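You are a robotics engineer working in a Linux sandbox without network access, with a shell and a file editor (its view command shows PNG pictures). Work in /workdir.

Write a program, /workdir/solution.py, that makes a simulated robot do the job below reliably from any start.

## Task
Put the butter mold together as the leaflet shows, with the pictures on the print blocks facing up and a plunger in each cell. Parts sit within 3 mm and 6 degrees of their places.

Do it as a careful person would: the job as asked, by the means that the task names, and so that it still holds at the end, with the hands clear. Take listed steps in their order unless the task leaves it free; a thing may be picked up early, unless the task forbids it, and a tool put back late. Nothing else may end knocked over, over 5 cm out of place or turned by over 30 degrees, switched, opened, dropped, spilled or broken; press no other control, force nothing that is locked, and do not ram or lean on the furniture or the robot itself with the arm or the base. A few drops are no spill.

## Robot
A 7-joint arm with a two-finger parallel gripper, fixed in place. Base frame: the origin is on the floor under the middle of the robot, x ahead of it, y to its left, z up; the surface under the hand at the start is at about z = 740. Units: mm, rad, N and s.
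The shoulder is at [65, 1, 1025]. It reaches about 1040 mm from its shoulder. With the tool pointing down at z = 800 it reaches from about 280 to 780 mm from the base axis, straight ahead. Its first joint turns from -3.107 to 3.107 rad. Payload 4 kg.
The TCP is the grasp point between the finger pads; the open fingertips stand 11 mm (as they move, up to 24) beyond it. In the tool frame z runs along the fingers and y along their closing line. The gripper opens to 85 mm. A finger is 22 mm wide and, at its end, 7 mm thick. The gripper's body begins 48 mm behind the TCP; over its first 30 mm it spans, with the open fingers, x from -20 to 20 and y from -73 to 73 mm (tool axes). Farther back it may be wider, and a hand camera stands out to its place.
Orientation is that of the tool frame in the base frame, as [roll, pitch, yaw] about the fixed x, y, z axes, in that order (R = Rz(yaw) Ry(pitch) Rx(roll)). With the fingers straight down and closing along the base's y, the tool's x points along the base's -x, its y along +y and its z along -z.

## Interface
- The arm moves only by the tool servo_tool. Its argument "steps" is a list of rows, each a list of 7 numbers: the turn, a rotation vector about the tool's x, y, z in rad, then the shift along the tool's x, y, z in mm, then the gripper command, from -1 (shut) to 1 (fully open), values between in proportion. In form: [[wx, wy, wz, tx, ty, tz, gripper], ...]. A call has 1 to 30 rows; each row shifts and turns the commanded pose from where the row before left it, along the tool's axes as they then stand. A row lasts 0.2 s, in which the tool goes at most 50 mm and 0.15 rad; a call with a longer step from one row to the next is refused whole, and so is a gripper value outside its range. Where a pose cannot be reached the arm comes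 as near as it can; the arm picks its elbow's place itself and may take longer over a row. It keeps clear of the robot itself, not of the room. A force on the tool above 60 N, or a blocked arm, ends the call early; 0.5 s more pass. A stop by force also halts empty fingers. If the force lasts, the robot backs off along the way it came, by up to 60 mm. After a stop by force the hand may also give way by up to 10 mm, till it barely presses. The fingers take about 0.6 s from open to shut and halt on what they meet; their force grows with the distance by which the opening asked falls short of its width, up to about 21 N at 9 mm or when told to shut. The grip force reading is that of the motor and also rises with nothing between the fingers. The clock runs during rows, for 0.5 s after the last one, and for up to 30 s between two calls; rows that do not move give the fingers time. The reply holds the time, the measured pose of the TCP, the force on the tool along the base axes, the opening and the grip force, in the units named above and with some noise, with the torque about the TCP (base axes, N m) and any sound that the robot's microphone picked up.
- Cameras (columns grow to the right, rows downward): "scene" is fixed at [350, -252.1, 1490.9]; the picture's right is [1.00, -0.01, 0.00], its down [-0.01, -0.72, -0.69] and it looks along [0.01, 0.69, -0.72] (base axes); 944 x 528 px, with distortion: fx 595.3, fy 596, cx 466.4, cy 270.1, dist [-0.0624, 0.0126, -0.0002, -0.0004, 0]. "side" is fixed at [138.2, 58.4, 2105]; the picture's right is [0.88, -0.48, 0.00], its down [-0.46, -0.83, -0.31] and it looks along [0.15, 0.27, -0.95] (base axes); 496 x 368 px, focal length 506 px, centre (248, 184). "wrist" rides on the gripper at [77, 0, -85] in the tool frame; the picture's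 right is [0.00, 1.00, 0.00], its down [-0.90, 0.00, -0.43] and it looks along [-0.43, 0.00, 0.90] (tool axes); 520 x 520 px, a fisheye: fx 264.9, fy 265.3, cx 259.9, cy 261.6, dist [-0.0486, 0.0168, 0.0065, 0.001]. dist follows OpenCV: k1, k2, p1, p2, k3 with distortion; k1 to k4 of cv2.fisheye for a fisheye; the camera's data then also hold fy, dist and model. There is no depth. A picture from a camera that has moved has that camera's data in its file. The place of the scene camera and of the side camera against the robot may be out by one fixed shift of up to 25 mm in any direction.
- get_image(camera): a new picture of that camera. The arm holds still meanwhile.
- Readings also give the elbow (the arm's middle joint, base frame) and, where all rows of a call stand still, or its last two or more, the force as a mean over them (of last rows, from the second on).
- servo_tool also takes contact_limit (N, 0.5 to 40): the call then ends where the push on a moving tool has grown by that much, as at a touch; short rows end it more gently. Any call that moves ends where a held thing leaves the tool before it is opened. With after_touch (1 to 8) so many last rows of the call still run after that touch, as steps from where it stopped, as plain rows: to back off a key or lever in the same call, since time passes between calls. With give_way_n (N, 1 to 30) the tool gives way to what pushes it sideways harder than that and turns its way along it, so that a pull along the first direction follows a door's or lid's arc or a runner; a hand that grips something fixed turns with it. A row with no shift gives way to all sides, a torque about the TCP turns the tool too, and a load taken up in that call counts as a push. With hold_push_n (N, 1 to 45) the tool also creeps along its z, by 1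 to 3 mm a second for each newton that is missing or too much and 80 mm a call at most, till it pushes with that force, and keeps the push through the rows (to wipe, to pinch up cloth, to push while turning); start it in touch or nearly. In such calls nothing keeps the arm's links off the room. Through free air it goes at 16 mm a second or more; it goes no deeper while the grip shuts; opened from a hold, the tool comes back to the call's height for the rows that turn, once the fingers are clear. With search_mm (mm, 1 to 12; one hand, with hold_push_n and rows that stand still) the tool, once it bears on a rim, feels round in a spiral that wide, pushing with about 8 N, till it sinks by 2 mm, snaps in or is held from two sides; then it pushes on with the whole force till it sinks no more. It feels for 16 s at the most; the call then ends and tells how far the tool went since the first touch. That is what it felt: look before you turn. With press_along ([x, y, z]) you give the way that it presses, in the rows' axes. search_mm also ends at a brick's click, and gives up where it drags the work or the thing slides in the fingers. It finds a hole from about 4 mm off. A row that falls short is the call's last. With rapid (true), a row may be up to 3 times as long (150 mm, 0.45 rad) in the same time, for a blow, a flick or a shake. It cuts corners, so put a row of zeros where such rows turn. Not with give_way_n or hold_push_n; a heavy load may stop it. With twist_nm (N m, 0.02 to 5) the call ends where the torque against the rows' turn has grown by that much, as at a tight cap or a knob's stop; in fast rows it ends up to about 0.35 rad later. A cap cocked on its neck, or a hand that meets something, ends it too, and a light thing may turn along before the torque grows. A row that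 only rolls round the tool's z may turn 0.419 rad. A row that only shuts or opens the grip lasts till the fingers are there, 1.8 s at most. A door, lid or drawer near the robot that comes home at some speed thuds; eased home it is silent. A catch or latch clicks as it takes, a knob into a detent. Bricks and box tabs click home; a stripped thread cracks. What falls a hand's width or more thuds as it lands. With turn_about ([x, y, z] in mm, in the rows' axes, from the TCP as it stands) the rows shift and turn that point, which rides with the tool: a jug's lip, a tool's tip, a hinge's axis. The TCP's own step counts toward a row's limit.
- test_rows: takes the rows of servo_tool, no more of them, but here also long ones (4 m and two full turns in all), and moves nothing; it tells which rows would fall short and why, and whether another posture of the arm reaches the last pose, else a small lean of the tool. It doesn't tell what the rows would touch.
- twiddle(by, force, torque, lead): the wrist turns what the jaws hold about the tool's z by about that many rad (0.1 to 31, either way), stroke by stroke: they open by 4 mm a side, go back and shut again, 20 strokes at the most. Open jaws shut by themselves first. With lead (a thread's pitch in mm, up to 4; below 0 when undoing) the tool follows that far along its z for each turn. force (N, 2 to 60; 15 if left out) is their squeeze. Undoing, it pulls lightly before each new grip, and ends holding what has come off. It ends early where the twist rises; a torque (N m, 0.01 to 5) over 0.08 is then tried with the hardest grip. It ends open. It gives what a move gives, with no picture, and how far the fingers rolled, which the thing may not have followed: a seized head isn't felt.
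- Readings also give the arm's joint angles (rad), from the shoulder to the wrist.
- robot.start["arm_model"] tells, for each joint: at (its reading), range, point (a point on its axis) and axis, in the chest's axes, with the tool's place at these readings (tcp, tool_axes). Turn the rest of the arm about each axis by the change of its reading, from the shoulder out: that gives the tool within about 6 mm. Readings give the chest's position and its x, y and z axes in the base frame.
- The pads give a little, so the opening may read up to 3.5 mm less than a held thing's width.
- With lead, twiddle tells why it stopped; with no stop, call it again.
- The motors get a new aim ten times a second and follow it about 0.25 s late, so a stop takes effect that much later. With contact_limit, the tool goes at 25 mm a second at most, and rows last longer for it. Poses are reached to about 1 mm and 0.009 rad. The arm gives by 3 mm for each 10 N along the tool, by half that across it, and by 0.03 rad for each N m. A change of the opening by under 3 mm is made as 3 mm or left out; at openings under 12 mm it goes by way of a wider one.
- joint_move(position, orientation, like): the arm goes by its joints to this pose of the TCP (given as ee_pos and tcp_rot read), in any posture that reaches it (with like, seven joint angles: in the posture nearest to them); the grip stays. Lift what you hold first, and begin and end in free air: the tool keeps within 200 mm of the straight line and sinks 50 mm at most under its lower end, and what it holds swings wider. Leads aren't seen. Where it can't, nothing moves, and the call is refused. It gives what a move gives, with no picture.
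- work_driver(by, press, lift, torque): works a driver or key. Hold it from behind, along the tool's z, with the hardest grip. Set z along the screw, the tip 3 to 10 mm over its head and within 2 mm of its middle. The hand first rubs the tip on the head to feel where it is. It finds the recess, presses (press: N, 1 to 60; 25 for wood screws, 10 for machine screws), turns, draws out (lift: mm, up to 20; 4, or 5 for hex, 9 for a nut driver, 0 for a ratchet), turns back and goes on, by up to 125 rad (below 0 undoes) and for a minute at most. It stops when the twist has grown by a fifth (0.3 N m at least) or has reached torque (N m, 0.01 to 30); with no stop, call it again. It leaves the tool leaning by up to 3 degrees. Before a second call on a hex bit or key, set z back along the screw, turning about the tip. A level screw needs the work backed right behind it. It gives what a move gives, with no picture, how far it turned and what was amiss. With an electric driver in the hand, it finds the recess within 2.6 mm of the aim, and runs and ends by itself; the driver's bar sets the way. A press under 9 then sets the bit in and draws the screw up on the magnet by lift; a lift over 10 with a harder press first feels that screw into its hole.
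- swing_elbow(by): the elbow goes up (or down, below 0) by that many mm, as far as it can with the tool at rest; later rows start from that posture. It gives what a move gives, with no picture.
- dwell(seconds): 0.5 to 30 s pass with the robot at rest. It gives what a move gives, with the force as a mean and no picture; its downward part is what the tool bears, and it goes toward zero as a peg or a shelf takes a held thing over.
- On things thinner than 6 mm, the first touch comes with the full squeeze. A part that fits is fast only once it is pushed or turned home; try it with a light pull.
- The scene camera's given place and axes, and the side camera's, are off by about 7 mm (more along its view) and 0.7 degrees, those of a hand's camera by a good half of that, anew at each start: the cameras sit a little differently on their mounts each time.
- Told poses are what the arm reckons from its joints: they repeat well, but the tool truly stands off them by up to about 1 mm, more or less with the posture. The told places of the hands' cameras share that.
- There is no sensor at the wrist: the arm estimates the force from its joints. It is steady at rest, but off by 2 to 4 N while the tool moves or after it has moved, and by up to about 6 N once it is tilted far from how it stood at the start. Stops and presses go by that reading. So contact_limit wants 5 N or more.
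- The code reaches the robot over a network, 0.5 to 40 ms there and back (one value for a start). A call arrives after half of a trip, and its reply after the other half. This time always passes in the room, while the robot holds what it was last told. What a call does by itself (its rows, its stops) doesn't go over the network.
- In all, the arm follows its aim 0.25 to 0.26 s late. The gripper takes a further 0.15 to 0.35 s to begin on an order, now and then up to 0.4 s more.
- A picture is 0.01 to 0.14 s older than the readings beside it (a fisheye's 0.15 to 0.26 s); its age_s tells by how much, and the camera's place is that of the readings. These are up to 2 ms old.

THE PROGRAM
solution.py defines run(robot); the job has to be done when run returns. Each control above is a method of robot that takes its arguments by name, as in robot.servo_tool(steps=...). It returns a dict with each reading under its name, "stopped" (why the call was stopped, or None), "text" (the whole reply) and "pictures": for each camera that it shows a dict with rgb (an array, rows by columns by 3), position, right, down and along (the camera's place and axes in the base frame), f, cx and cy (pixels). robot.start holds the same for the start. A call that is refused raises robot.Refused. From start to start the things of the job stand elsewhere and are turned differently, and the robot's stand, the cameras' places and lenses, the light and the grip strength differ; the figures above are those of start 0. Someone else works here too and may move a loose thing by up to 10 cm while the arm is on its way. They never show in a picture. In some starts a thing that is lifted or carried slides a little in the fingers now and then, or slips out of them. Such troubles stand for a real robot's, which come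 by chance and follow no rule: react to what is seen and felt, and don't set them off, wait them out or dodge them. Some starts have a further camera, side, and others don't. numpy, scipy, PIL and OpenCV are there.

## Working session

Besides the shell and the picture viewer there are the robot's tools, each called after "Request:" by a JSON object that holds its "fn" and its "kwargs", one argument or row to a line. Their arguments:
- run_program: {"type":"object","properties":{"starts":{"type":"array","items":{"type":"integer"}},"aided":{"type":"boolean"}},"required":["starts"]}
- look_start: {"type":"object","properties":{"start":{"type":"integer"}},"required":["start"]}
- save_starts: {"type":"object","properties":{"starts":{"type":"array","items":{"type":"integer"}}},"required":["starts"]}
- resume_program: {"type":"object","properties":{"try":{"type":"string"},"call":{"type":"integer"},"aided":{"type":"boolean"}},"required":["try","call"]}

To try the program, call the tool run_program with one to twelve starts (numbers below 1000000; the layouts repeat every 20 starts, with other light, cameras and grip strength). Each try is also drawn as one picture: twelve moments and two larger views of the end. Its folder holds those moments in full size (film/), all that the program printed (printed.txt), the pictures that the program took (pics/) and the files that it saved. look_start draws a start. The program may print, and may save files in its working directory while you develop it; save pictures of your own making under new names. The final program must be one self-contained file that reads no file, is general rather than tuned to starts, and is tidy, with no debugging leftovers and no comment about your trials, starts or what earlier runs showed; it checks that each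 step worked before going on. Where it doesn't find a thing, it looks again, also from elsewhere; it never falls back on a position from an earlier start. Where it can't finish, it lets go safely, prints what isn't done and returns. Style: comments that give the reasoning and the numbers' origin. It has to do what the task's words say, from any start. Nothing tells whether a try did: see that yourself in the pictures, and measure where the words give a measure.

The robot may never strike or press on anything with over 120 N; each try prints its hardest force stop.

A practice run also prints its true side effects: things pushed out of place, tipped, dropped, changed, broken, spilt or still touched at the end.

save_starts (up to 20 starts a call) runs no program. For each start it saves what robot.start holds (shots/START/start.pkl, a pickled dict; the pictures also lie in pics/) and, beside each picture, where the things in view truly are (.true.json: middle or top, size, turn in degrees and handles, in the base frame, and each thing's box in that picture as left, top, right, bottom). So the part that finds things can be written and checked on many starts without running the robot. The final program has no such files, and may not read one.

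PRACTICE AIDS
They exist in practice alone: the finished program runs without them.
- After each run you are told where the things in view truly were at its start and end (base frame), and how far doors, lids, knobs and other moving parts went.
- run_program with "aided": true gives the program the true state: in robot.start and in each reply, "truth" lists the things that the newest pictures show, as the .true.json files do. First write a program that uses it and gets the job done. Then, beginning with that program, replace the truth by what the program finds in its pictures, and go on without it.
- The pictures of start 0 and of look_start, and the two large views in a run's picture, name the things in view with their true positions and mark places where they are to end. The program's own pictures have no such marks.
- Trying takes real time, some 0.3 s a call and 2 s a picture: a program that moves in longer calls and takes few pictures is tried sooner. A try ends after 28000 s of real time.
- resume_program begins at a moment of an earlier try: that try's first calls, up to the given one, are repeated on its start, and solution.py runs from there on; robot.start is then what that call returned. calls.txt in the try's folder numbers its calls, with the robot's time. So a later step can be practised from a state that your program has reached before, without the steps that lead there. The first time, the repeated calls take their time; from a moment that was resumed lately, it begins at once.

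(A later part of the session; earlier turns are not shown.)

```bash
cd /workdir && cat src/00* src/10_geom.py src/20_vision.py 2>/dev/null
```

```text
import copy
import functools
import heapq
import itertools

import cv2
import numpy as np
from scipy import ndimage
from scipy.optimize import least_squares
from scipy.spatial import ConvexHull, cKDTree
from scipy.spatial.transform import Rotation
VERBOSE = False  #DBG


# ---------------------------------------------------------------- poses

UP = np.array([0, 0, 1.0])


def turn(rotvec):
    return cv2.Rodrigues(np.asarray(rotvec, float))[0]


def rotvec_of(R):
    return Rotation.from_matrix(R).as_rotvec()


def frame(p=(0, 0, 0), R=None):
    T = np.eye(4)
    T[:3, 3] = p
    if R is not None:
        T[:3, :3] = R
    return T


def flat(x, y, z, yaw=0.0):
    """The pose of a thing that stands level."""
    return frame((x, y, z), turn((0, 0, yaw)))


def apply(T, points):
    return np.asarray(points, float) @ T[:3, :3].T + T[:3, 3]


def inverse(T):
    return frame(-T[:3, :3].T @ T[:3, 3], T[:3, :3].T)


def shifted(T, shift):
    """T moved along the axes of the frame that it is given in."""
    return frame(T[:3, 3] + shift, T[:3, :3])


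def stepped(T, step):
    """T moved by step[:3] and turned by step[3:] in its own axes."""
    return T @ frame(step[:3], turn(step[3:]))


def parts_of(T):
    """T as a shift and a rotation vector."""
    return np.r_[T[:3, 3], rotvec_of(T[:3, :3])]


def yaw_of(T):
    return np.arctan2(T[1, 0], T[0, 0])


def tilt_of(T):
    return np.arccos(np.clip(T[2, 2], -1, 1))


def wrap(angle, period=2 * np.pi):
    return (angle + period / 2) % period - period / 2


def hand_pose(p, heading, lean=0.0):
    """Fingers down, the camera's side towards heading; lean swings the tips that way."""
    return frame(p, turn((0, 0, heading)) @ np.diag([1.0, -1, -1]) @ turn((0, lean, 0)))


def box(x0, x1, y0, y1, z0, z1):
    return [[min(x0, x1), min(y0, y1), z0], [max(x0, x1), max(y0, y1), z1]]


def box_distance(points, boxes):
    """Distance of each point from the nearest box, below zero inside it."""
    gap = np.maximum(boxes[:, 0] - points[:, None], points[:, None] - boxes[:, 1])
    return (np.linalg.norm(np.maximum(gap, 0), axis=2) + np.minimum(gap.max(2), 0)).min(1)


def first_hit(starts, ways, boxes):
    """How many times its way each ray runs till it meets a box; infinite if it meets none."""
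    ways = np.where(np.abs(ways) < 1e-9, 1e-9, ways)[:, None]
    a, b = ((boxes[:, side] - starts[:, None]) / ways for side in (0, 1))
    enter, leave = np.maximum(np.minimum(a, b).max(2), 0), np.maximum(a, b).min(2)
    return np.where(leave > enter, enter, np.inf).min(1)


def blocked(points, eye, boxes):
    """Which of the sight lines from the points to the eye pass through a box."""
    return first_hit(points, eye - points, boxes) < 1


# ---------------------------------------------------------------- shapes

class Shape:
    """A part as boxes and one upright round peg (radius, foot, top), with points on its edges.

    Its origin is the middle of its underside. rounding is the radius of its edges, and border is
    half the side of a square printed on its top.
    """

    def __init__(self, name, boxes, peg=None, spacing=2.5, rounding=0.0, border=None):
        self.name, self.peg, self.rounding, self.border = name, peg, rounding, border
        self.boxes = np.array(boxes, float)
        self.solid = self.boxes
        if peg:
            r, foot, top = peg
            self.solid = np.concatenate([self.boxes, [box(-r, r, -r, r, foot, top)]])
        self.height = self.solid[:, 1, 2].max()
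        self.half = self.solid[:, 1, :2].max(0)
        found = [self.edge_points(b, axis, a, c, spacing)
                 for b in self.boxes for axis in range(3) for a in (0, 1) for c in (0, 1)]
        self.points, self.along, self.outward = (np.concatenate(x) for x in zip(*found))
        self.bounds = np.array([[self.solid[:, 0].min(0), self.solid[:, 1].max(0)]])
        self.skin = np.vstack([self.outline(np.array(eye))[0][::2] for eye in ((999, 0, 0), (0, 999, 0))]
                              if peg else [self.points[::2]])

    def edge_points(self, b, axis, side1, side2, spacing):
        """Points on one edge of a box, where it is an outer edge of the whole part too."""
        u, v = (axis + 1) % 3, (axis + 2) % 3
        length = b[1, axis] - b[0, axis]
        count = max(1, int((length - 2) / spacing), min(int(length / 1.5), 6 * (spacing <= 2)))
        points = np.zeros((count, 3))
        points[:, axis] = b[0, axis] + 1 + (np.arange(count) + 0.5) * (length - 2) / count
        points[:, u], points[:, v] = b[side1, u], b[side2, v]
        du, dv = np.eye(3)[u] * (2 * side1 - 1), np.eye(3)[v] * (2 * side2 - 1)
        for probe in (du + dv, du - dv, dv - du):
            points = points[box_distance(points + 0.1 * probe, self.boxes) > 0]
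        return points, np.tile(np.eye(3)[axis], (len(points), 1)), np.tile(du + dv, (len(points), 1))

    def outline(self, eye):
        """Points, directions and outward sides of all edges, the peg's as seen from eye."""
        if not self.peg:
            return self.points, self.along, self.outward
        r, foot, top = self.peg
        towards = np.arctan2(eye[1], eye[0])
        aside = np.arccos(min(r / max(np.hypot(eye[0], eye[1]), 1e-6), 1))
        levels = np.arange(foot + 2, top - 2, 2.5)
        rim = towards + np.linspace(aside + 0.2, 2 * np.pi - aside - 0.2, 9)
        angles = np.concatenate([np.repeat([towards - aside, towards + aside], len(levels)), rim])
        radial = np.stack([np.cos(angles), np.sin(angles), 0 * angles], 1)
        on_rim = (np.arange(len(angles)) >= 2 * len(levels))[:, None]
        points = r * radial + np.outer(np.concatenate([levels, levels, np.full(len(rim), top)]), (0, 0, 1))
        along = np.where(on_rim, np.cross((0, 0, 1), radial), (0, 0, 1))
        return (np.vstack([self.points, points]), np.vstack([self.along, along]),
                np.vstack([self.outward, radial + on_rim * (0, 0, 1)]))

    def rounded(self, points, along, outward, eye):
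        """Where rounded edges show: at the outline where only one of their faces is seen, else midway."""
        corner = (outward ** 2).sum(1, keepdims=True) > 1.5
        side = np.cross(along, eye - points)
        side *= np.sign((side * outward).sum(1, keepdims=True)) / (np.linalg.norm(side, axis=1, keepdims=True) + 1e-9)
        normal = np.where((side * outward).sum(1, keepdims=True) > 1, side, outward / np.sqrt(2))
        return points + corner * self.rounding * (normal - outward)

    def print_lines(self):
        """Points and directions of the printed square, short of its round corners."""
        quarters = [turn((0, 0, k * np.pi / 2)) for k in range(4)]
        side = [(self.border, y, self.height) for y in np.linspace(3 - self.border, self.border - 3, 16)]
        return np.vstack([side @ R.T for R in quarters]), np.repeat([R[:, 1] for R in quarters], len(side), axis=0)

    def flipped(self, T, axis):
        """T with the shape turned over about one of its axes, so that it takes up the same room."""
        middle = frame(self.bounds[0].mean(0))
        return stepped(T @ middle, np.pi * np.eye(6)[3 + axis]) @ inverse(middle)

    def cover(self):
        """Boxes that hide what lies behind them; the peg as a cross that stays inside its outline."""
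        if not self.peg:
            return self.boxes
        r, foot, top = self.peg
        return np.concatenate([self.boxes, [box(-a * r, a * r, -b * r, b * r, foot, top - 0.5)
                                            for a, b in ((0.92, 0.38), (0.7, 0.7), (0.38, 0.92))]])


class Thing:
    """A shape at a pose."""

    def __init__(self, shape, T):
        self.shape, self.T = shape, T

    def gap(self, other, far=25.0):
        """The distance between the two things, up to far; below zero where they overlap."""
        least = far
        for a, b in ((self, other), (other, self)):
            relative = inverse(b.T) @ a.T
            low, high = a.shape.bounds[0]
            middle, half = apply(relative, (low + high) / 2), np.abs(relative[:3, :3]) @ (high - low) / 2
            if box_distance(middle[None], b.shape.bounds + [-half, half])[0] > far:
                return far
            points = apply(relative, a.shape.skin)
            points = points[box_distance(points, b.shape.bounds) < far]
            if len(points):
                least = min(least, box_distance(points, b.shape.solid).min())
        return least


def fingertip(width):
    """How far the tips stand beyond the TCP: they swing on 57 mm links, from 11 mm open to 24 shut."""
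    return 11 + 0.955 * (np.sqrt(57.15 ** 2 - (width / 2 - 4.9) ** 2) - 43.0)


def hand_boxes(width):
    """The hand at this opening in the tool frame, as measured in pictures. The first four are the fingers."""
    tip, w = fingertip(width), width / 2
    boxes = [box(-11, 11, s * w, s * (w + 7), tip - 40, tip) for s in (-1, 1)]
    boxes += [box(-9, 9, s * (w + 7), s * (w + 13), tip - 40, tip - 4) for s in (-1, 1)]
    boxes += [box(-20, 20, s * w, s * (w + 15), tip - 55, tip - 39) for s in (-1, 1)]
    boxes += [box(-14, 14, s * w, s * (w + 31), tip - 62, tip - 41) for s in (-1, 1)]
    boxes += [box(-20, 20, s * 0.7 * w, s * (w + 10), -100, tip - 55) for s in (-1, 1)]
    knuckles = max(w + 31, 66)
    return np.array(boxes + [
        box(-20, 20, -20, 20, -100, -48),
        box(-14, 14, -knuckles, knuckles, -110, -55), box(-55, 42, -42, 42, -310, -78),
        box(42, 103, -17, 17, -125, -76), box(30, 78, -48, 48, -170, -130)], float)


@functools.lru_cache(None)
def hand_shape(width):
    return Shape("hand", hand_boxes(width))


# ---------------------------------------------------------------- pictures

class View:
    """One picture of the wrist camera, with the camera's pose and the hand's pose and opening."""

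    def __init__(self, picture, camera, tool, width):
        self.rgb, self.camera, self.tool, self.width = picture["rgb"], camera, tool, width
        self.focal = np.array([picture["f"], picture["fy"]])
        self.centre = np.array([picture["cx"], picture["cy"]])
        self.dist = picture["dist"]
        self.smooth = cv2.GaussianBlur(self.rgb.astype(np.float32), (0, 0), 0.7)
        self.layers = [self.smooth]

    def shared_with(self, other):
        """A view with only the edges that both pictures have: those of the hand and of what it holds."""
        both = copy.copy(self)
        both.layers = self.layers + other.layers
        return both

    @property
    def eye(self):
        return self.camera[:3, 3]

    def project(self, points):
        c = (points - self.eye) @ self.camera[:3, :3]
        r = np.hypot(c[..., 0], c[..., 1]) + 1e-9
        return self.centre + self.focal * c[..., :2] * (self.radius(np.arctan2(r, c[..., 2])) / r)[..., None]

    def radius(self, angle):
        """OpenCV's fisheye model."""
        a2, k = np.minimum(angle, 1.3) ** 2, self.dist
        return angle * (1 + a2 * (k[0] + a2 * (k[1] + a2 * (k[2] + a2 * k[3]))))

    def rays(self):
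        """The sight lines of every second pixel."""
        rows, columns = self.rgb.shape[:2]
        pixels = (np.dstack(np.meshgrid(np.arange(0, columns, 2), np.arange(0, rows, 2))) - self.centre) / self.focal
        r, angles = np.linalg.norm(pixels, axis=2) + 1e-9, np.linspace(0, 1.6, 200)
        angle = np.interp(r, self.radius(angles), angles)
        return np.dstack([pixels * (np.sin(angle) / r)[..., None], np.cos(angle)]) @ self.camera[:3, :3].T

    def inside(self, pixels, margin=6):
        size = np.array(self.rgb.shape[1::-1])
        # The fisheye's image circle has a radius of some 280 px.
        return (((pixels > margin) & (pixels < size - 1 - margin)).all(-1)
                & (np.linalg.norm(pixels - self.centre, axis=-1) < 278 - margin))

    def sample(self, pixels, image=None):
        pixels = pixels.astype(np.float32)
        image = self.smooth if image is None else image
        return cv2.remap(image, pixels[..., 0], pixels[..., 1], cv2.INTER_LINEAR, borderMode=cv2.BORDER_REPLICATE)

    def shows(self, points, others=(), slack=1.0):
        """Which points are in the picture and hidden neither by the hand nor by the other things."""
        ok = self.inside(self.project(points))
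        for T, boxes in [(thing.T, thing.shape.cover()) for thing in others] + [(self.tool, hand_boxes(self.width)[:-2])]:
            back = inverse(T)
            ok[ok] = ~blocked(apply(back, points[ok]), apply(back, self.eye), boxes + [[-slack], [slack]])
        return ok


class Edges:
    """The edges of a shape that one view shows, and the picture's contrast across each."""

    STEP = 0.5

    def __init__(self, shape, T, view, others, reach):
        eye = apply(inverse(T), view.eye)
        points, along, outward = shape.outline(eye)
        printed = np.zeros(len(points), bool)
        if shape.border and eye[2] - shape.height > 0.5 * np.linalg.norm(eye) and np.linalg.norm(eye) < 0.8 * view.focal[0]:
            # From close by, the printed square is crisper than the rounded edges next to it, and takes their place.
            lower = points[:, 2] < shape.height - 0.5
            lines, ways = shape.print_lines()
            points, along = np.vstack([points[lower], lines]), np.vstack([along[lower], ways])
            outward = np.vstack([outward[lower], np.tile((0, 0, 1), (len(lines), 1))])
            printed = np.arange(len(points)) >= lower.sum()
        seen = ~blocked(points + 0.05 * outward, eye, shape.cover())
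        seen[seen] = view.shows(apply(T, points[seen]), others)
        points, along, printed = shape.rounded(points, along, outward, eye)[seen], along[seen], printed[seen]
        pixels = view.project(apply(T, points))
        tangent = view.project(apply(T, points + along)) - pixels
        scale = np.linalg.norm(tangent, axis=1)
        keep = scale > 0.2
        self.view, self.points, self.pixels = view, points[keep], pixels[keep]
        tangent = tangent[keep] / scale[keep, None]
        self.normal = tangent[:, ::-1] * (-1, 1)
        self.offsets = np.arange(-reach, reach + 0.01, self.STEP)
        self.contrast = np.zeros((len(self.points), len(self.offsets)), np.float32)
        self.crowded = np.zeros(len(self.points), bool)
        if not len(self.points):
            return
        across = np.arange(-reach - self.STEP, reach + self.STEP + 0.01, self.STEP)
        lines = self.pixels[:, None] + across[None, :, None] * self.normal[:, None]
        self.contrast += 1
        for layer in view.layers:
            colours = sum(view.sample(lines + side * tangent[:, None], layer) for side in (-1.2, 0, 1.2)) / 3
            steps = np.linalg.norm(colours[:, 2:] - colours[:, :-2], axis=2) / np.sqrt(3)
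            # A printed line is a dip in brightness, not a step.
            dips = 8 * np.maximum(cv2.blur(np.diff(colours.mean(2), 2, axis=1), (3, 1)), 0)
            self.contrast *= np.where(printed[keep, None], dips, steps) ** (1 / len(view.layers))
        # Two edges under 3.5 px apart blur into each other, so neither shows its true place.
        i, j = cKDTree(self.pixels).query_pairs(4.5, output_type="ndarray").T
        offside = np.linalg.norm(np.cross(self.points[j] - self.points[i], along[keep][i]), axis=1)
        close = ((np.abs(((self.pixels[j] - self.pixels[i]) * self.normal[i]).sum(1)) < 3.5) & (offside > 1.5)
                 & (np.abs((tangent[i] * tangent[j]).sum(1)) > 0.9))
        self.crowded[i[close]] = self.crowded[j[close]] = True

    def moves(self, T, camera_step=None):
        """How far each edge moves across itself in the picture if the part stands at T."""
        points = apply(T, self.points)
        if camera_step is not None:
            camera = self.view.camera
            points = apply(camera @ inverse(stepped(camera, camera_step)), points)
        return ((self.view.project(points) - self.pixels) * self.normal).sum(1)

    def slopes(self, T, pivot=np.eye(4)):
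        return np.stack([self.moves(stepped(T @ pivot, step) @ inverse(pivot)) for step in np.eye(6) * 1e-3], 1) / 1e-3

    def peaks(self, spread):
        """The offset of the likeliest picture edge for each model edge, and its contrast."""
        c = self.contrast
        summit = (c[:, 1:-1] >= c[:, :-2]) & (c[:, 1:-1] > c[:, 2:])
        score = summit * np.sqrt(c[:, 1:-1]) * np.exp(-0.5 * (self.offsets[1:-1] / spread) ** 2)
        best, rows = score.argmax(1) + 1, np.arange(len(c))
        left, middle, right = c[rows, best - 1], c[rows, best], c[rows, best + 1]
        fine = 0.5 * (left - right) / np.minimum(left - 2 * middle + right, -1e-6)
        return self.offsets[best] + self.STEP * np.clip(fine, -1, 1), middle * (score.max(1, initial=0) > 0)

    def weights(self, spread):
        offset, contrast = self.peaks(spread)
        weight = contrast ** 2 / (contrast ** 2 + 16) / (1 + (offset / (0.4 * spread)) ** 2) ** 2
        return offset, weight * np.where(self.crowded, 0.1, 1)


def snap(shape, T, views, others, ranges, pivot=np.eye(4)):
    """The pose whose edges meet the most contrast, within the ranges along and about the axes of pivot."""
    ranges = np.asarray(ranges, float)
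    travels = ranges * np.repeat([1, max(*shape.half, shape.height / 2)], 3)
    reach = min(45, int(1.5 * travels.max() * max(v.focal[0] / np.linalg.norm(v.eye - T[:3, 3]) for v in views)) + 6)
    # Trials lie 0.7 mm apart, or as much wider as keeps their number under 30000.
    for spacing in 0.7 * 1.15 ** np.arange(30):
        counts = 2 * np.ceil(travels / spacing).astype(int) + 1
        if counts.prod() < 30000:
            break
    trials = np.array(list(itertools.product(*(np.linspace(-r, r, n) for r, n in zip(ranges, counts)))))
    # Of two poses that look alike, the nearer one wins.
    scores = -2 * ((trials / (ranges + 1e-9)) ** 2).sum(1)
    for view in views:
        edges = Edges(shape, T, view, others, reach)
        some = np.arange(0, len(edges.points), len(edges.points) // 200 + 1)
        if len(some):
            contrast = np.sqrt(cv2.GaussianBlur(edges.contrast[some], (7, 1), 1.5))
            index = (trials @ edges.slopes(T, pivot)[some].T + reach) / Edges.STEP
            index = np.clip(np.rint(index).astype(int), 0, contrast.shape[1] - 1)
            scores += (contrast - contrast.mean(1, keepdims=True))[np.arange(len(some)), index].sum(1)
    return stepped(T @ pivot, trials[scores.argmax()]) @ inverse(pivot)


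def level_ranges(shape, shift):
    """Ranges for snap within which a standing thing's ends move by shift."""
    return shift, shift, 0, 0, 0, shift / shape.half.max()


def fit(shape, T, views, others, doubt, prior=None, pivot=np.eye(4), spreads=(2.5, 1.5, 1.0, 0.8)):
    """Lays the shape's edges onto those in the views.

    doubt says how far the pose may be from the prior, along and about the axes of pivot, a frame
    that rides with the shape. Returns the pose and the agreement there.
    """
    prior = T if prior is None else prior
    stiffness = np.diag(1 / np.asarray(doubt, float) ** 2)
    for spread in spreads:
        away = inverse(prior @ pivot) @ T @ pivot
        H, g = stiffness.copy(), -stiffness @ parts_of(away)
        for view in views:
            edges = Edges(shape, T, view, others, int(2.5 * spread) + 1)
            if len(edges.points):
                offset, weight = edges.weights(spread)
                J = edges.slopes(T, pivot)
                # Neighbouring points err alike, so each counts as good to a whole pixel only.
                H += J.T @ (J * weight[:, None])
                g += J.T @ (offset * weight)
        T = stepped(T @ pivot, np.linalg.solve(H, g)) @ inverse(pivot)
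    return T, agreement(shape, T, views, others)


def support(shape, T, views, others):
    """How many points on the shape's visible edges lie on an edge in the pictures, and how many there are."""
    hits = total = 0
    for view in views:
        edges = Edges(shape, T, view, others, 3)
        if len(edges.points):
            offset, contrast = edges.peaks(1.5)
            clear = ~edges.crowded
            hits += ((np.abs(offset) < 1.0) & (contrast > 2.5))[clear].sum()
            total += clear.sum()
    return hits, total


def agreement(shape, T, views, others):
    hits, total = support(shape, T, views, others)
    return hits / max(total, 25)


def evidence(shape, T, views, others):
    """Like agreement, but it takes a good many points to reach a high value."""
    hits, total = support(shape, T, views, others)
    return hits / (total + 40)


def ink(shape, T, views, others):
    """The share of dark dots in the middle of the shape's top, from the squarest view of it; None if it is hidden."""
    line = np.linspace(-13, 13, 18)
    points = apply(T, [(x, y, shape.height + 0.2) for x in line for y in line])
    best, share = 0.25, None
    for view in views:
        seen, sight = view.shows(points, others), view.eye - points.mean(0)
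        quality = seen.mean() * sight @ T[:3, 2] / np.linalg.norm(sight)
        if quality > best:
            greys = view.sample(view.project(points[seen])[None])[0].mean(1)
            best, share = quality, (greys < 0.8 * np.quantile(greys, 0.8)).mean()
    return share


def advantage(shape, T, rival, view, others):
    """How many more edge points the view bears out for T than for rival.

    Only points count that the two poses put over 2 px apart: gloss and shade shift an edge by up to a pixel.
    """
    total = 0
    for sign, a, b in ((1, T, rival), (-1, rival, T)):
        edges = Edges(shape, a, view, others, 30)
        if len(edges.points):
            moves = edges.moves(b)
            here, there = ((edges.contrast * (np.abs(edges.offsets - at[:, None]) < 0.6)).max(1) for at in (0 * moves, moves))
            total += sign * ((here - there) / (here + there + 3))[np.abs(moves) > 2].sum()
    return total / 2
```

```bash
cd /workdir && cat src/22_search.py src/23_calib.py src/25_parts.py
```

```text
# ---------------------------------------------------------------- searching

# A colour is told by three logarithms, taken against the table's colour so that exposure and
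# colour cast drop out: green, red over green, green over blue. These are the ranges of each stuff.
STUFFS = {
    "table": ((-0.6, 0.15), (-0.07, 0.07), (-0.09, 0.09)),
    "marble": ((0.12, 2.0), (-0.06, 0.06), (-0.06, 0.08)),
    "paper": ((-0.08, 0.3), (0.035, 0.10), (0.08, 0.20)),
    "light wood": ((-0.65, 0.4), (0.10, 0.33), (0.30, 0.70)),
    "dark wood": ((-1.80, -0.6), (0.19, 0.41), (0.14, 0.48)),
    "red tray": ((-1.80, -0.5), (0.50, 1.20), (-0.10, 0.30)),
    "green tray": ((-1.60, -0.3), (-0.60, -0.12), (0.10, 0.50)),
}


def likeness(colours, stuff, table_colour):
    """From 1 for colours inside the stuff's ranges to 0 for those well outside."""
    r, g, b = np.moveaxis(np.log(np.maximum(colours, 4) / table_colour), -1, 0)
    like = 1
    for value, (low, high), fade in zip((g, r - g, g - b), STUFFS[stuff], (0.15, 0.05, 0.07)):
        like = like * np.clip(1 + np.minimum(value - low, high - value) / fade, 0, 1)
    return like


def woodiness(colours, table_colour):
    """Like likeness, for either wood in any light: redder than the greys, and yellower than the red tray."""
    r, g, b = np.moveaxis(np.log(np.maximum(colours, 4) / table_colour), -1, 0)
    return np.clip(1 + np.minimum(r - g - 0.12, g - b - 0.75 * (r - g) + 0.08) / 0.04, 0, 1)


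def edge_field(image, faint):
    """Edges as complex numbers: twice their direction, and a size that levels off at 1 above faint."""
    slope = cv2.Sobel(image, cv2.CV_32F, 1, 0) / 8 + 1j * cv2.Sobel(image, cv2.CV_32F, 0, 1) / 8
    field = (np.atleast_3d(slope) ** 2).mean(2)
    return field / (np.abs(field) + faint ** 2)


class Map:
    """The views laid out flat at one height and averaged. Only what lies at that height stays sharp."""

    def __init__(self, views, centre, half, step, stuff, table_colour):
        self.step = step
        count = 4 * int(half / step / 2)
        line = (np.arange(count) - count // 2) * step
        self.points = np.dstack([*np.meshgrid(line, line), np.zeros((count, count))]) + centre
        self.edges, self.like, self.weight = 0, 0, 0
        for view in views:
            coarse = self.points[2::4, 2::4].reshape(-1, 3)
            # Near and steep sights count most: they are sharper, and less is hidden in them.
            way = view.eye - coarse
            weight = view.shows(coarse) * (300 * way[:, 2] / (way ** 2).sum(1)) ** 3
            weight = cv2.erode(weight.reshape(count // 4, -1).astype(np.float32), np.ones((3, 3)))
            weight = cv2.resize(weight, (count, count))
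            colours = view.sample(view.project(self.points))
            self.edges = self.edges + weight * edge_field(colours, 1.5 * step)
            self.like = self.like + weight * likeness(colours, stuff, table_colour)
            self.weight = self.weight + weight
        self.edges, self.like = self.edges / (self.weight + 0.01), self.like / (self.weight + 0.01)

    def matches(self, shape, level, yaws, most):
        """The poses at which the shape's cut at this level best fits the map's edges and colour."""
        count = int((np.hypot(*shape.half) + 10) / self.step)
        line = np.arange(-count, count + 1) * self.step
        grid = np.dstack([*np.meshgrid(line, line), np.full((len(line), len(line)), level - 0.5)]).reshape(-1, 3)
        cut = shape.boxes[(shape.boxes[:, 0, 2] < level - 0.5) & (shape.boxes[:, 1, 2] > level - 0.5)]
        cut = cut + [[-0.01, -0.01, -99], [0.01, 0.01, 99]]
        best, best_yaw = np.full(self.like.shape, -1.0), np.zeros(self.like.shape)
        for yaw in yaws:
            gap = box_distance(grid @ turn((0, 0, yaw)), cut).reshape(len(line), -1).astype(np.float32)
            inside = cv2.GaussianBlur((gap < 0.1).astype(np.float32), (0, 0), 0.8)
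            ring = ((gap > 2) & (gap < 9)).astype(np.float32)
            colour = cv2.filter2D(self.like.astype(np.float32), -1, inside / inside.sum() - 0.6 * ring / ring.sum())
            back = np.exp(-2j * yaw)
            outline = (edge_field(inside, 0.2) * back).real.astype(np.float32)
            edges = cv2.filter2D((self.edges * back).real.astype(np.float32), -1, outline / np.abs(outline).sum())
            score = np.sqrt(np.maximum(colour, 0) * np.maximum(edges, 0))
            best_yaw[score > best] = yaw
            best = np.maximum(best, score)
        rows, columns = np.nonzero((best == cv2.dilate(best, np.ones((9, 9)))) & (best > 0.15))
        order = np.argsort(-best[rows, columns])[:most]
        return [(best[i, j], flat(*(self.points[i, j] - (0, 0, level)), best_yaw[i, j]))
                for i, j in zip(rows[order], columns[order])]


def depths(eye, rays, things, slack):
    """How far each ray runs till it meets one of the things, each grown by slack."""
    depth, grow = np.full(rays.shape[:2], np.inf), [[-slack], [slack]]
    for thing in things:
        start, ways = apply(inverse(thing.T), [eye]), rays @ thing.T[:3, :3]
        low, high = thing.shape.bounds[0] + grow
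        towards = (low + high) / 2 - start[0]
        near = np.linalg.norm(np.cross(ways, towards), axis=2) < np.linalg.norm(high - low) / 2
        depth[near] = np.minimum(depth[near], first_hit(start, ways[near], thing.shape.solid + grow))
    return depth


class Hull:
    """The space round a place where the views show wood that no known thing accounts for.

    A part fits where none of it reaches into empty space and its edges run along the hull's surface.
    """

    STEP = 3.0

    def __init__(self, views, corner, size, wooden, plain, top, table_colour):
        """corner lies on the table, and top is the convex outline of the table's top."""
        self.corner = corner
        counts = (np.array(size) / self.STEP).astype(int)
        points = corner + self.STEP * np.indices(counts).reshape(3, -1).T
        votes, against = np.zeros(len(points)), np.zeros(len(points))
        for view in views:
            left = np.nonzero(against < 1.5)[0]
            pixels = view.project(points[left])
            inside = view.inside(pixels)
            left, (columns, rows) = left[inside], np.rint(pixels[inside]).astype(int).T
            rays = view.rays()
            hand = Thing(Shape("hand", hand_boxes(view.width)[:-2], spacing=99), view.tool)
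            wood, other = depths(view.eye, rays, wooden + [hand], 2.5), depths(view.eye, rays, plain, -0.5)
            # The floor beyond the table has the colour of wood too.
            ground = view.eye[:2] + rays[..., :2] * (view.eye[2] - corner[2]) / np.maximum(-rays[..., 2:], 0.01)
            telling = (other < wood) & ((ground @ top.equations[:, :2].T + top.equations[:, 2]).max(2) < 0)
            like = woodiness(view.smooth, table_colour)[rows, columns]
            seen = np.linalg.norm(points[left] - view.eye, axis=1) < np.minimum(wood, other)[rows // 2, columns // 2]
            against[left] += seen * (1 - like)
            votes[left] += seen * like * telling[rows // 2, columns // 2]
        empty = against > 0.7 + 0.1 * votes
        for thing in wooden + plain:
            local = apply(inverse(thing.T), points[~empty])
            solid = box_distance(local, thing.shape.bounds) < 0
            solid[solid] = box_distance(local[solid], thing.shape.solid) < -0.5
            empty[~empty] = solid
        self.full = ndimage.binary_opening((~empty & (votes > 1.5)).reshape(counts), np.ones((2, 2, 2)))
        outside, beside, within = (ndimage.distance_transform_edt(mask, self.STEP)
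                                   for mask in (empty.reshape(counts), ~self.full, np.pad(self.full, 1)))
        # Distances count from the faces between the cells, not from their middles.
        astray = np.clip(beside + within[1:-1, 1:-1, 1:-1] - self.STEP / 2, 0, 40)
        self.misfit = ndimage.gaussian_filter(np.maximum(outside - self.STEP / 2, 0) + 0.35 * astray, 0.6)
        # The hull's separate lumps, those that most views agree on first.
        labels, _ = ndimage.label(self.full)
        weights = np.bincount(labels.ravel(), votes ** 3)[1:]
        self.lumps = [corner + self.STEP * np.argwhere(labels == 1 + i) for i in np.argsort(-weights)[:4]]

    def misfits(self, points, turns, middles):
        cells = (points @ np.swapaxes(turns, -1, -2) + middles[..., None, :] - self.corner) / self.STEP
        values = ndimage.map_coordinates(self.misfit, np.moveaxis(cells, -1, 0), order=1, mode="nearest")
        return (values + np.maximum(-cells[..., 2], 0) * self.STEP).mean(-1)

    def matches(self, shape, lump, most):
        """The poses at which the shape fits the lump best, found by a random search whose steps shrink."""
        if len(lump) * self.STEP ** 3 < 0.3 * np.ptp(shape.boxes, axis=1).prod(1).sum():
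            return []
        chance = np.random.default_rng(0)
        middle = shape.skin.mean(0)
        points = chance.permutation(shape.skin - middle)[:70]
        # A turn is measured by how far it moves the points, so a long part turns more freely about its length.
        levers = np.sqrt(points.var(0).sum() - points.var(0))
        turns, middles = Rotation.random(6000, random_state=chance).as_matrix(), chance.choice(lump, 6000)
        misfits = self.misfits(points, turns, middles)
        for size, count in zip(np.geomspace(6, 0.5, 20), np.geomspace(300, 60, 20).astype(int)):
            best = np.argsort(misfits)[:count]
            steps = chance.normal(0, size, (count, 16, 6))
            steps[:, 0] = 0
            swings = Rotation.from_rotvec(steps[..., 3:].reshape(-1, 3) / levers).as_matrix().reshape(count, 16, 3, 3)
            turns, middles = turns[best, None] @ swings, middles[best, None] + steps[..., :3]
            misfits = self.misfits(points, turns, middles)
            turns, middles, misfits = (a[np.arange(count), misfits.argmin(1)] for a in (turns, middles, misfits))
        found = []
        for i in np.argsort(misfits):
            T = frame(middles[i] - turns[i] @ middle, turns[i])
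            if len(found) < most and misfits[i] < 4 and all(
                    cKDTree(apply(other, shape.skin)).query(apply(T, shape.skin))[0].max() > 6 for other in found):
                found.append(T)
        return found


# ---------------------------------------------------------------- the wrist camera's mount

# The mount as the task gives it; the true one is off by some 4 mm and 0.007 rad at each start.
MOUNT = frame((76.7, 0, -84.5), turn((-0.349, -0.3485, 1.5425)))
MOUNT_DOUBT = np.array([4, 4, 4, 0.007, 0.007, 0.007])


def calibrate(shape, T, views):
    """The camera's mount and the pose of a level thing, from views of it with the hand at various turns."""
    corners = np.array(list(itertools.product(*shape.boxes[0].T)))

    def poses(x):
        for view in views:
            view.camera = view.tool @ stepped(MOUNT, x[4:])
        return stepped(T, (*x[:3], 0, 0, x[3]))

    def misses(x, seen):
        points = apply(poses(x), corners)
        return np.concatenate([trust * (view.project(points) - pixels).ravel() for view, pixels, trust in seen]
                              + [x[4:] / MOUNT_DOUBT])

    # Each view is first fitted by itself, so that no edge is taken for its neighbour.
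    x = np.zeros(10)
    for shift in (14, 8, 4):
        seen = []
        for view in views:
            own = snap(shape, poses(x), [view], (), (shift, shift, 0, 0, 0, shift / 350))
            own, agreed = fit(shape, own, [view], (), (6, 6, 8, 0.015, 0.015, 0.02), spreads=(4, 3, 2, 1.5, 1))
            seen.append((view, view.project(apply(own, corners)), agreed ** 6))
        x = least_squares(misses, x, loss="soft_l1", x_scale=np.r_[4, 4, 4, 0.01, MOUNT_DOUBT], args=(seen,)).x
    for spread in (2.5, 1.5, 1.0, 0.8):
        H = np.diag(np.r_[np.full(4, 1e-6), MOUNT_DOUBT ** -2.0])
        g, pose = -H @ x, poses(x)
        for view in views:
            edges = Edges(shape, pose, view, (), int(2.5 * spread) + 1)
            if len(edges.points):
                offset, weight = edges.weights(spread)
                J = np.column_stack([edges.slopes(pose)[:, [0, 1, 2, 5]]]
                                    + [edges.moves(pose, step) / 1e-3 for step in np.eye(6) * 1e-3])
                H += J.T @ (J * weight[:, None])
                g += J.T @ (offset * weight)
        x = x + np.linalg.solve(H, g)
    return stepped(MOUNT, x[4:]), poses(x)


# ---------------------------------------------------------------- the parts
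# Sizes were measured by laying the edges onto close pictures from several sides.

BOTH = (-1, 1)
PITCH = 54.0
GROOVES = PITCH * np.arange(-2, 3)
CELLS = PITCH * (np.arange(4) - 1.5)

BASE = Shape("base", [box(-158, 158, -58, 58, 0, 14), box(-146.6, 146.6, -21.4, 21.4, 14, 19.1)]
             + [box(-158, 158, s * 34.6, s * 58, 14, 24) for s in BOTH]
             + [box(s * 146.6, s * 158, -34.6, 34.6, 14, 24) for s in BOTH]
             + [box(s * 103.1, s * 146.6, -21.4, 21.4, 19.1, 24) for s in BOTH]
             + [box(x - 4.8, x + 4.8, -21.4, 21.4, 19.1, 24) for x in GROOVES[1:-1]], spacing=4)
BOARD = Shape("board", [box(-123.3, 123.3, -6.05, 1.1, 0, 62.2)]
              + [box(x - 21.7, x + 21.7, 1.1, 6.05, 0, 62.2) for x in CELLS]
              + [box(s * 113.2, s * 123.3, 1.1, 6.05, 0, 62.2) for s in BOTH]
              + [box(s * 123.3, s * 138.2, -6.05, 6.05, 0, 56.1) for s in BOTH]
              + [box(s * 138.2, s * 145.9, -6.05, 6.05, 0, 62.2) for s in BOTH], spacing=3, rounding=0.85)
DIVIDER = Shape("divider", [box(-5.05, 5.05, -26.4, 26.4, 0, 66.3)], spacing=2, rounding=2.3)
BLOCK = Shape("block", [box(-21.1, 21.1, -21.1, 21.1, 0, 20)], rounding=1.0, border=18.35)
CLAMP = Shape("clamp", [box(-7, 7, -43.5, 43.5, 22.5, 34.2)] + [box(-7, 7, s * 34.5, s * 43.5, 0, 22.5) for s in BOTH],
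              peg=(6.85, 34.2, 53.3), spacing=2, rounding=1.0)
PLUNGER = Shape("plunger", [box(-20.8, 20.8, -20.8, 20.8, 0, 13.7)], peg=(7.93, 13.7, 71), rounding=0.6)

# The leaflet is a stiff sheet that leans back by 0.52 rad; its lower edge is what the search looks for.
SHEET = Shape("leaflet", [box(-212, 212, 0, 1, 0, 308)], spacing=8)
SHEET_FOOT = Shape("leaflet", [box(-212, 212, 0, 30, 0, 1)], spacing=50)
SHEET_ROOM = Shape("leaflet", [box(-217, 217, -6, 150, -4, 318)], spacing=4)
SHEET_LEAN = 0.52
TABLE = Shape("table", [box(-2000, 2000, -2000, 2000, -50, 0)], spacing=1000)
TRAY_FLOOR = 4.0


def tray_shape(length, width):
    x, y = length / 2 + 1, width / 2 + 1
    return Shape("tray", [box(-x, x, -y, y, 0, TRAY_FLOOR)] + [box(-x, x, s * y, s * (y - 8), 0, 12) for s in BOTH]
                 + [box(s * x, s * (x - 8), -y, y, 0, 12) for s in BOTH], spacing=4)


# The strips on the green tray between which boards and dividers stand.
BOARD_HOLDER = Shape("holder", [box(a * 88, a * 112, b * 7, b * 11.3, 0, 12) for a in BOTH for b in BOTH], spacing=4)
DIVIDER_HOLDER = Shape("holder", [box(s * 6, s * 10.3, -20, 20, 0, 12) for s in BOTH], spacing=4)

LEANS = (0, 0.15, 0.3, 0.45, 0.6, -0.15, -0.3)
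QUARTERS = np.pi / 2 * np.arange(4)
ALL_ROUND = np.pi / 8 * np.arange(16)


class Grip:
    """One way to hold a part, in the part's frame.

    tool is the hand's pose; pads is a frame amid the held faces, with y along the closing line
    and z along the peg if that is what is held; cost is 0 for a firm hold and 1 for none.
    """

    def __init__(self, shape, tool, pads, width, on_peg, cost=0.0):
        self.shape, self.tool, self.pads, self.width, self.on_peg, self.cost = shape, tool, pads, width, on_peg, cost

    @property
    def grips(self):
        """A single grip serves as an Approach with no choice."""
        return [self]

    def drawn_back(self, T):
        """The hand's pose straight behind its hold of the part at T, with the fingertips 28 mm clear of it."""
        tool, points, tip = T @ self.tool, apply(T, self.shape.skin), fingertip(self.width)
        behind = tip - apply(inverse(tool), points)[:, 2].min()
        above = points[:, 2].max() - apply(tool, [(x, 0, tip) for x in (-11, 11)])[:, 2].min()
        return tool @ frame((0, 0, -28 - min(behind, above / max(-tool[2, 2], 0.1))))

    def keeps(self, width):
        """Whether this opening shows a hold. It reads up to 3.5 mm low, and a block held by its corners may turn square."""
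        return 0.65 * self.width < width < self.width + 2.5

    def fits(self):
        """Whether the hand gets there and shuts without touching the rest of the part."""
        part = Thing(self.shape, np.eye(4))
        return all(Thing(hand_shape(int(self.width + room)), self.tool @ frame((0, 0, -back))).gap(part) > 0.8
                   for room, back in ((3, 0), (12, 0), (12, 15)))


class Approach:
    """One attitude of the hand at a handle, for parts that lie fallen or far off."""

    PAD = np.array([(x, 0, z) for x in np.arange(-10, 11, 2) for z in np.arange(-29, 0, 2)])

    def __init__(self, shape, handle, heading, lean):
        self.shape, (self.face, self.half, self.width, self.on_peg) = shape, handle
        self.hand = hand_pose((0, 0, 0), heading, lean)
        self.tool = self.face @ self.hand @ frame((0, 0, -fingertip(self.width)))

    def grips(self):
        """Its holds, the firmest first. Each point of PAD stands for 4 mm2; 40 mm2 carry these light parts."""
        grips = []
        for aside, depth in itertools.product(np.arange(-25, 26, 5), np.arange(-33, 22, 1.5)):
            points = apply(self.hand, self.PAD + (aside, 0, depth))
            points = points[(np.abs(points[:, ::2]) < self.half).all(1)]
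            if len(points) >= 10:
                cost = 0.7 * max(1 - len(points) / 70, 0) ** 2 + 0.005 * np.linalg.norm(points.mean(0))
                grips.append(Grip(self.shape, self.tool @ frame((aside, 0, depth)), self.face @ frame(points.mean(0)),
                                  self.width, self.on_peg, cost))
        return sorted(grips, key=lambda grip: grip.cost)


def sides(corners):
    """The handles on a box: for each pair of sides that the fingers span, its frame, half sizes and width."""
    low, high = np.array(corners, float)
    axes = (np.eye(3), turn((0, 0, np.pi / 2)), turn((np.pi / 2, 0, 0)))
    sizes = [np.abs(R.T @ (high - low)) for R in axes]
    return [(frame((low + high) / 2, R), size[::2] / 2, size[1], False) for R, size in zip(axes, sizes) if size[1] < 70]


def ridges(radius, foot, top, heading=0.0):
    """The handles on a peg or on two opposite upright edges. The pads touch along a line, which counts as 8 mm wide."""
    return [(flat(0, 0, (foot + top) / 2, heading + quarter), np.array([4, (top - foot) / 2]), 2 * radius, True)
            for quarter in QUARTERS[:2]]


class Kind:
    """How a kind of part is found, held and put in.

    stuff, level: the colour and height of the face that is searched for; period: the turn after
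    which the part looks the same; width: what the fingers close on; tips: the fingertips' height
    over the part's underside; headings: the turns of the hand against the part that give a hold;
    seats: the part's places on the base; entry: how far above its seat it can first touch the mold;
    snag: the least height at which it can catch; handles: where else it can be held in need;
    rests: the ways it can lie on the table, as turns from upright, listed by how many handlings from upright they are.
    """

    def __init__(self, shape, stuff, level, period, width, tips, headings, seats, entry, snag, handles, rests):
        self.shape, self.name, self.stuff, self.level, self.period = shape, shape.name, stuff, level, period
        self.seats, self.entry, self.snag = seats, entry, snag
        self.rests = [[turn(np.pi / 2 * np.array(quarters)) for quarters in stage] for stage in [[(0, 0, 0)]] + rests]
        self.approaches = [Approach(shape, *choice)
                           for choice in itertools.product(handles, QUARTERS[::2], np.pi / 12 * np.arange(24))]
        self.turns = [flat(0, 0, 0, yaw) for yaw in np.arange(0, 6.28, period)]
        self.grips = []
        depth = (shape.height - tips) / 2
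        for heading, lean in itertools.product(headings, LEANS):
            # The pads meet the part halfway up the held stretch. A lean dips one corner of the 22 mm wide fingers.
            pads = flat(0, 0, tips + depth * np.cos(lean) + 11 * abs(np.sin(lean)), heading)
            tool = hand_pose(pads[:3, 3], heading, lean) @ frame((0, 0, depth - fingertip(width)))
            self.grips.append(Grip(shape, tool, pads, width, bool(shape.peg)))
            self.grips[-1].fits = True


# The leaflet's steps 2 to 6, in its order. The fingertips end 3 mm over the base (blocks), over the
# dividers (plungers) and just over the clamp's bar.
BLOCKS = Kind(BLOCK, "light wood", level=20, period=np.pi / 2, width=42, tips=7.5, headings=QUARTERS,
              seats=[flat(x, 0, 19.1) for x in CELLS], entry=5, snag=4,
              handles=sides(BLOCK.boxes[0]) + ridges(29.8, 0, 20, np.pi / 4),
              rests=[[(1, 0, 0), (-1, 0, 0), (0, 1, 0), (0, -1, 0)], [(2, 0, 0)]])
# No finger gets under a board that lies flat, so it is stood on its end first.
BOARDS = Kind(BOARD, "light wood", level=62, period=2 * np.pi, width=12, tips=34, headings=QUARTERS[::2],
              seats=[flat(0, -28, 14), flat(0, 28, 14, np.pi)], entry=25, snag=4.5,
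              handles=sides(box(-45, 45, -6.05, 6.05, 0, 62.2)),
              rests=[[(0, 1, 0), (0, -1, 0)], [(1, 0, 0), (-1, 0, 0), (2, 0, 0)]])
DIVIDERS = Kind(DIVIDER, "dark wood", level=66, period=np.pi, width=10, tips=42, headings=QUARTERS[1::2],
                seats=[flat(x, 0, 24) for x in GROOVES], entry=52, snag=15, handles=sides(DIVIDER.boxes[0]),
                rests=[[(1, 0, 0), (-1, 0, 0), (0, 1, 0), (0, -1, 0)]])
DIVIDERS.rests[0].append(turn((np.pi, 0, 0)))
CLAMPS = Kind(CLAMP, "dark wood", level=34, period=np.pi, width=14, tips=35.5, headings=ALL_ROUND,
              seats=[flat(s * 130.75, 0, 47.6) for s in BOTH], entry=28, snag=4,
              handles=ridges(*CLAMP.peg) + [handle for b in CLAMP.boxes for handle in sides(b)],
              rests=[[(0, 1, 0), (0, -1, 0)]])
# A plunger lies on an edge of its foot and the end of its peg, 1.14 quarter turns from upright.
PLUNGERS = Kind(PLUNGER, "light wood", level=13.5, period=np.pi / 2, width=16, tips=53.5, headings=ALL_ROUND,
                seats=[flat(x, 0, 39.1) for x in CELLS], entry=51, snag=15,
                handles=ridges(*PLUNGER.peg) + ridges(*PLUNGER.peg, np.pi / 4) + sides(PLUNGER.boxes[0]),
                rests=[[(1.14, 0, 0), (-1.14, 0, 0), (0, 1.14, 0), (0, -1.14, 0)]])
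STEPS = (BLOCKS, BOARDS, DIVIDERS, CLAMPS, PLUNGERS)


class Part(Thing):
    """A loose part, or with seat (an index into its kind's seats) one that is in the mold."""

    def __init__(self, kind, T):
        # A divider is the same either way up.
        super().__init__(kind.shape, DIVIDER.flipped(T, 0) if kind is DIVIDERS and T[2, 2] < 0 else T)
        self.kind, self.seat, self.checked = kind, None, False

    @property
    def middle(self):
        return apply(self.T, self.shape.bounds[0].mean(0))

    @property
    def level(self):
        return tilt_of(self.T) < 1e-6
```

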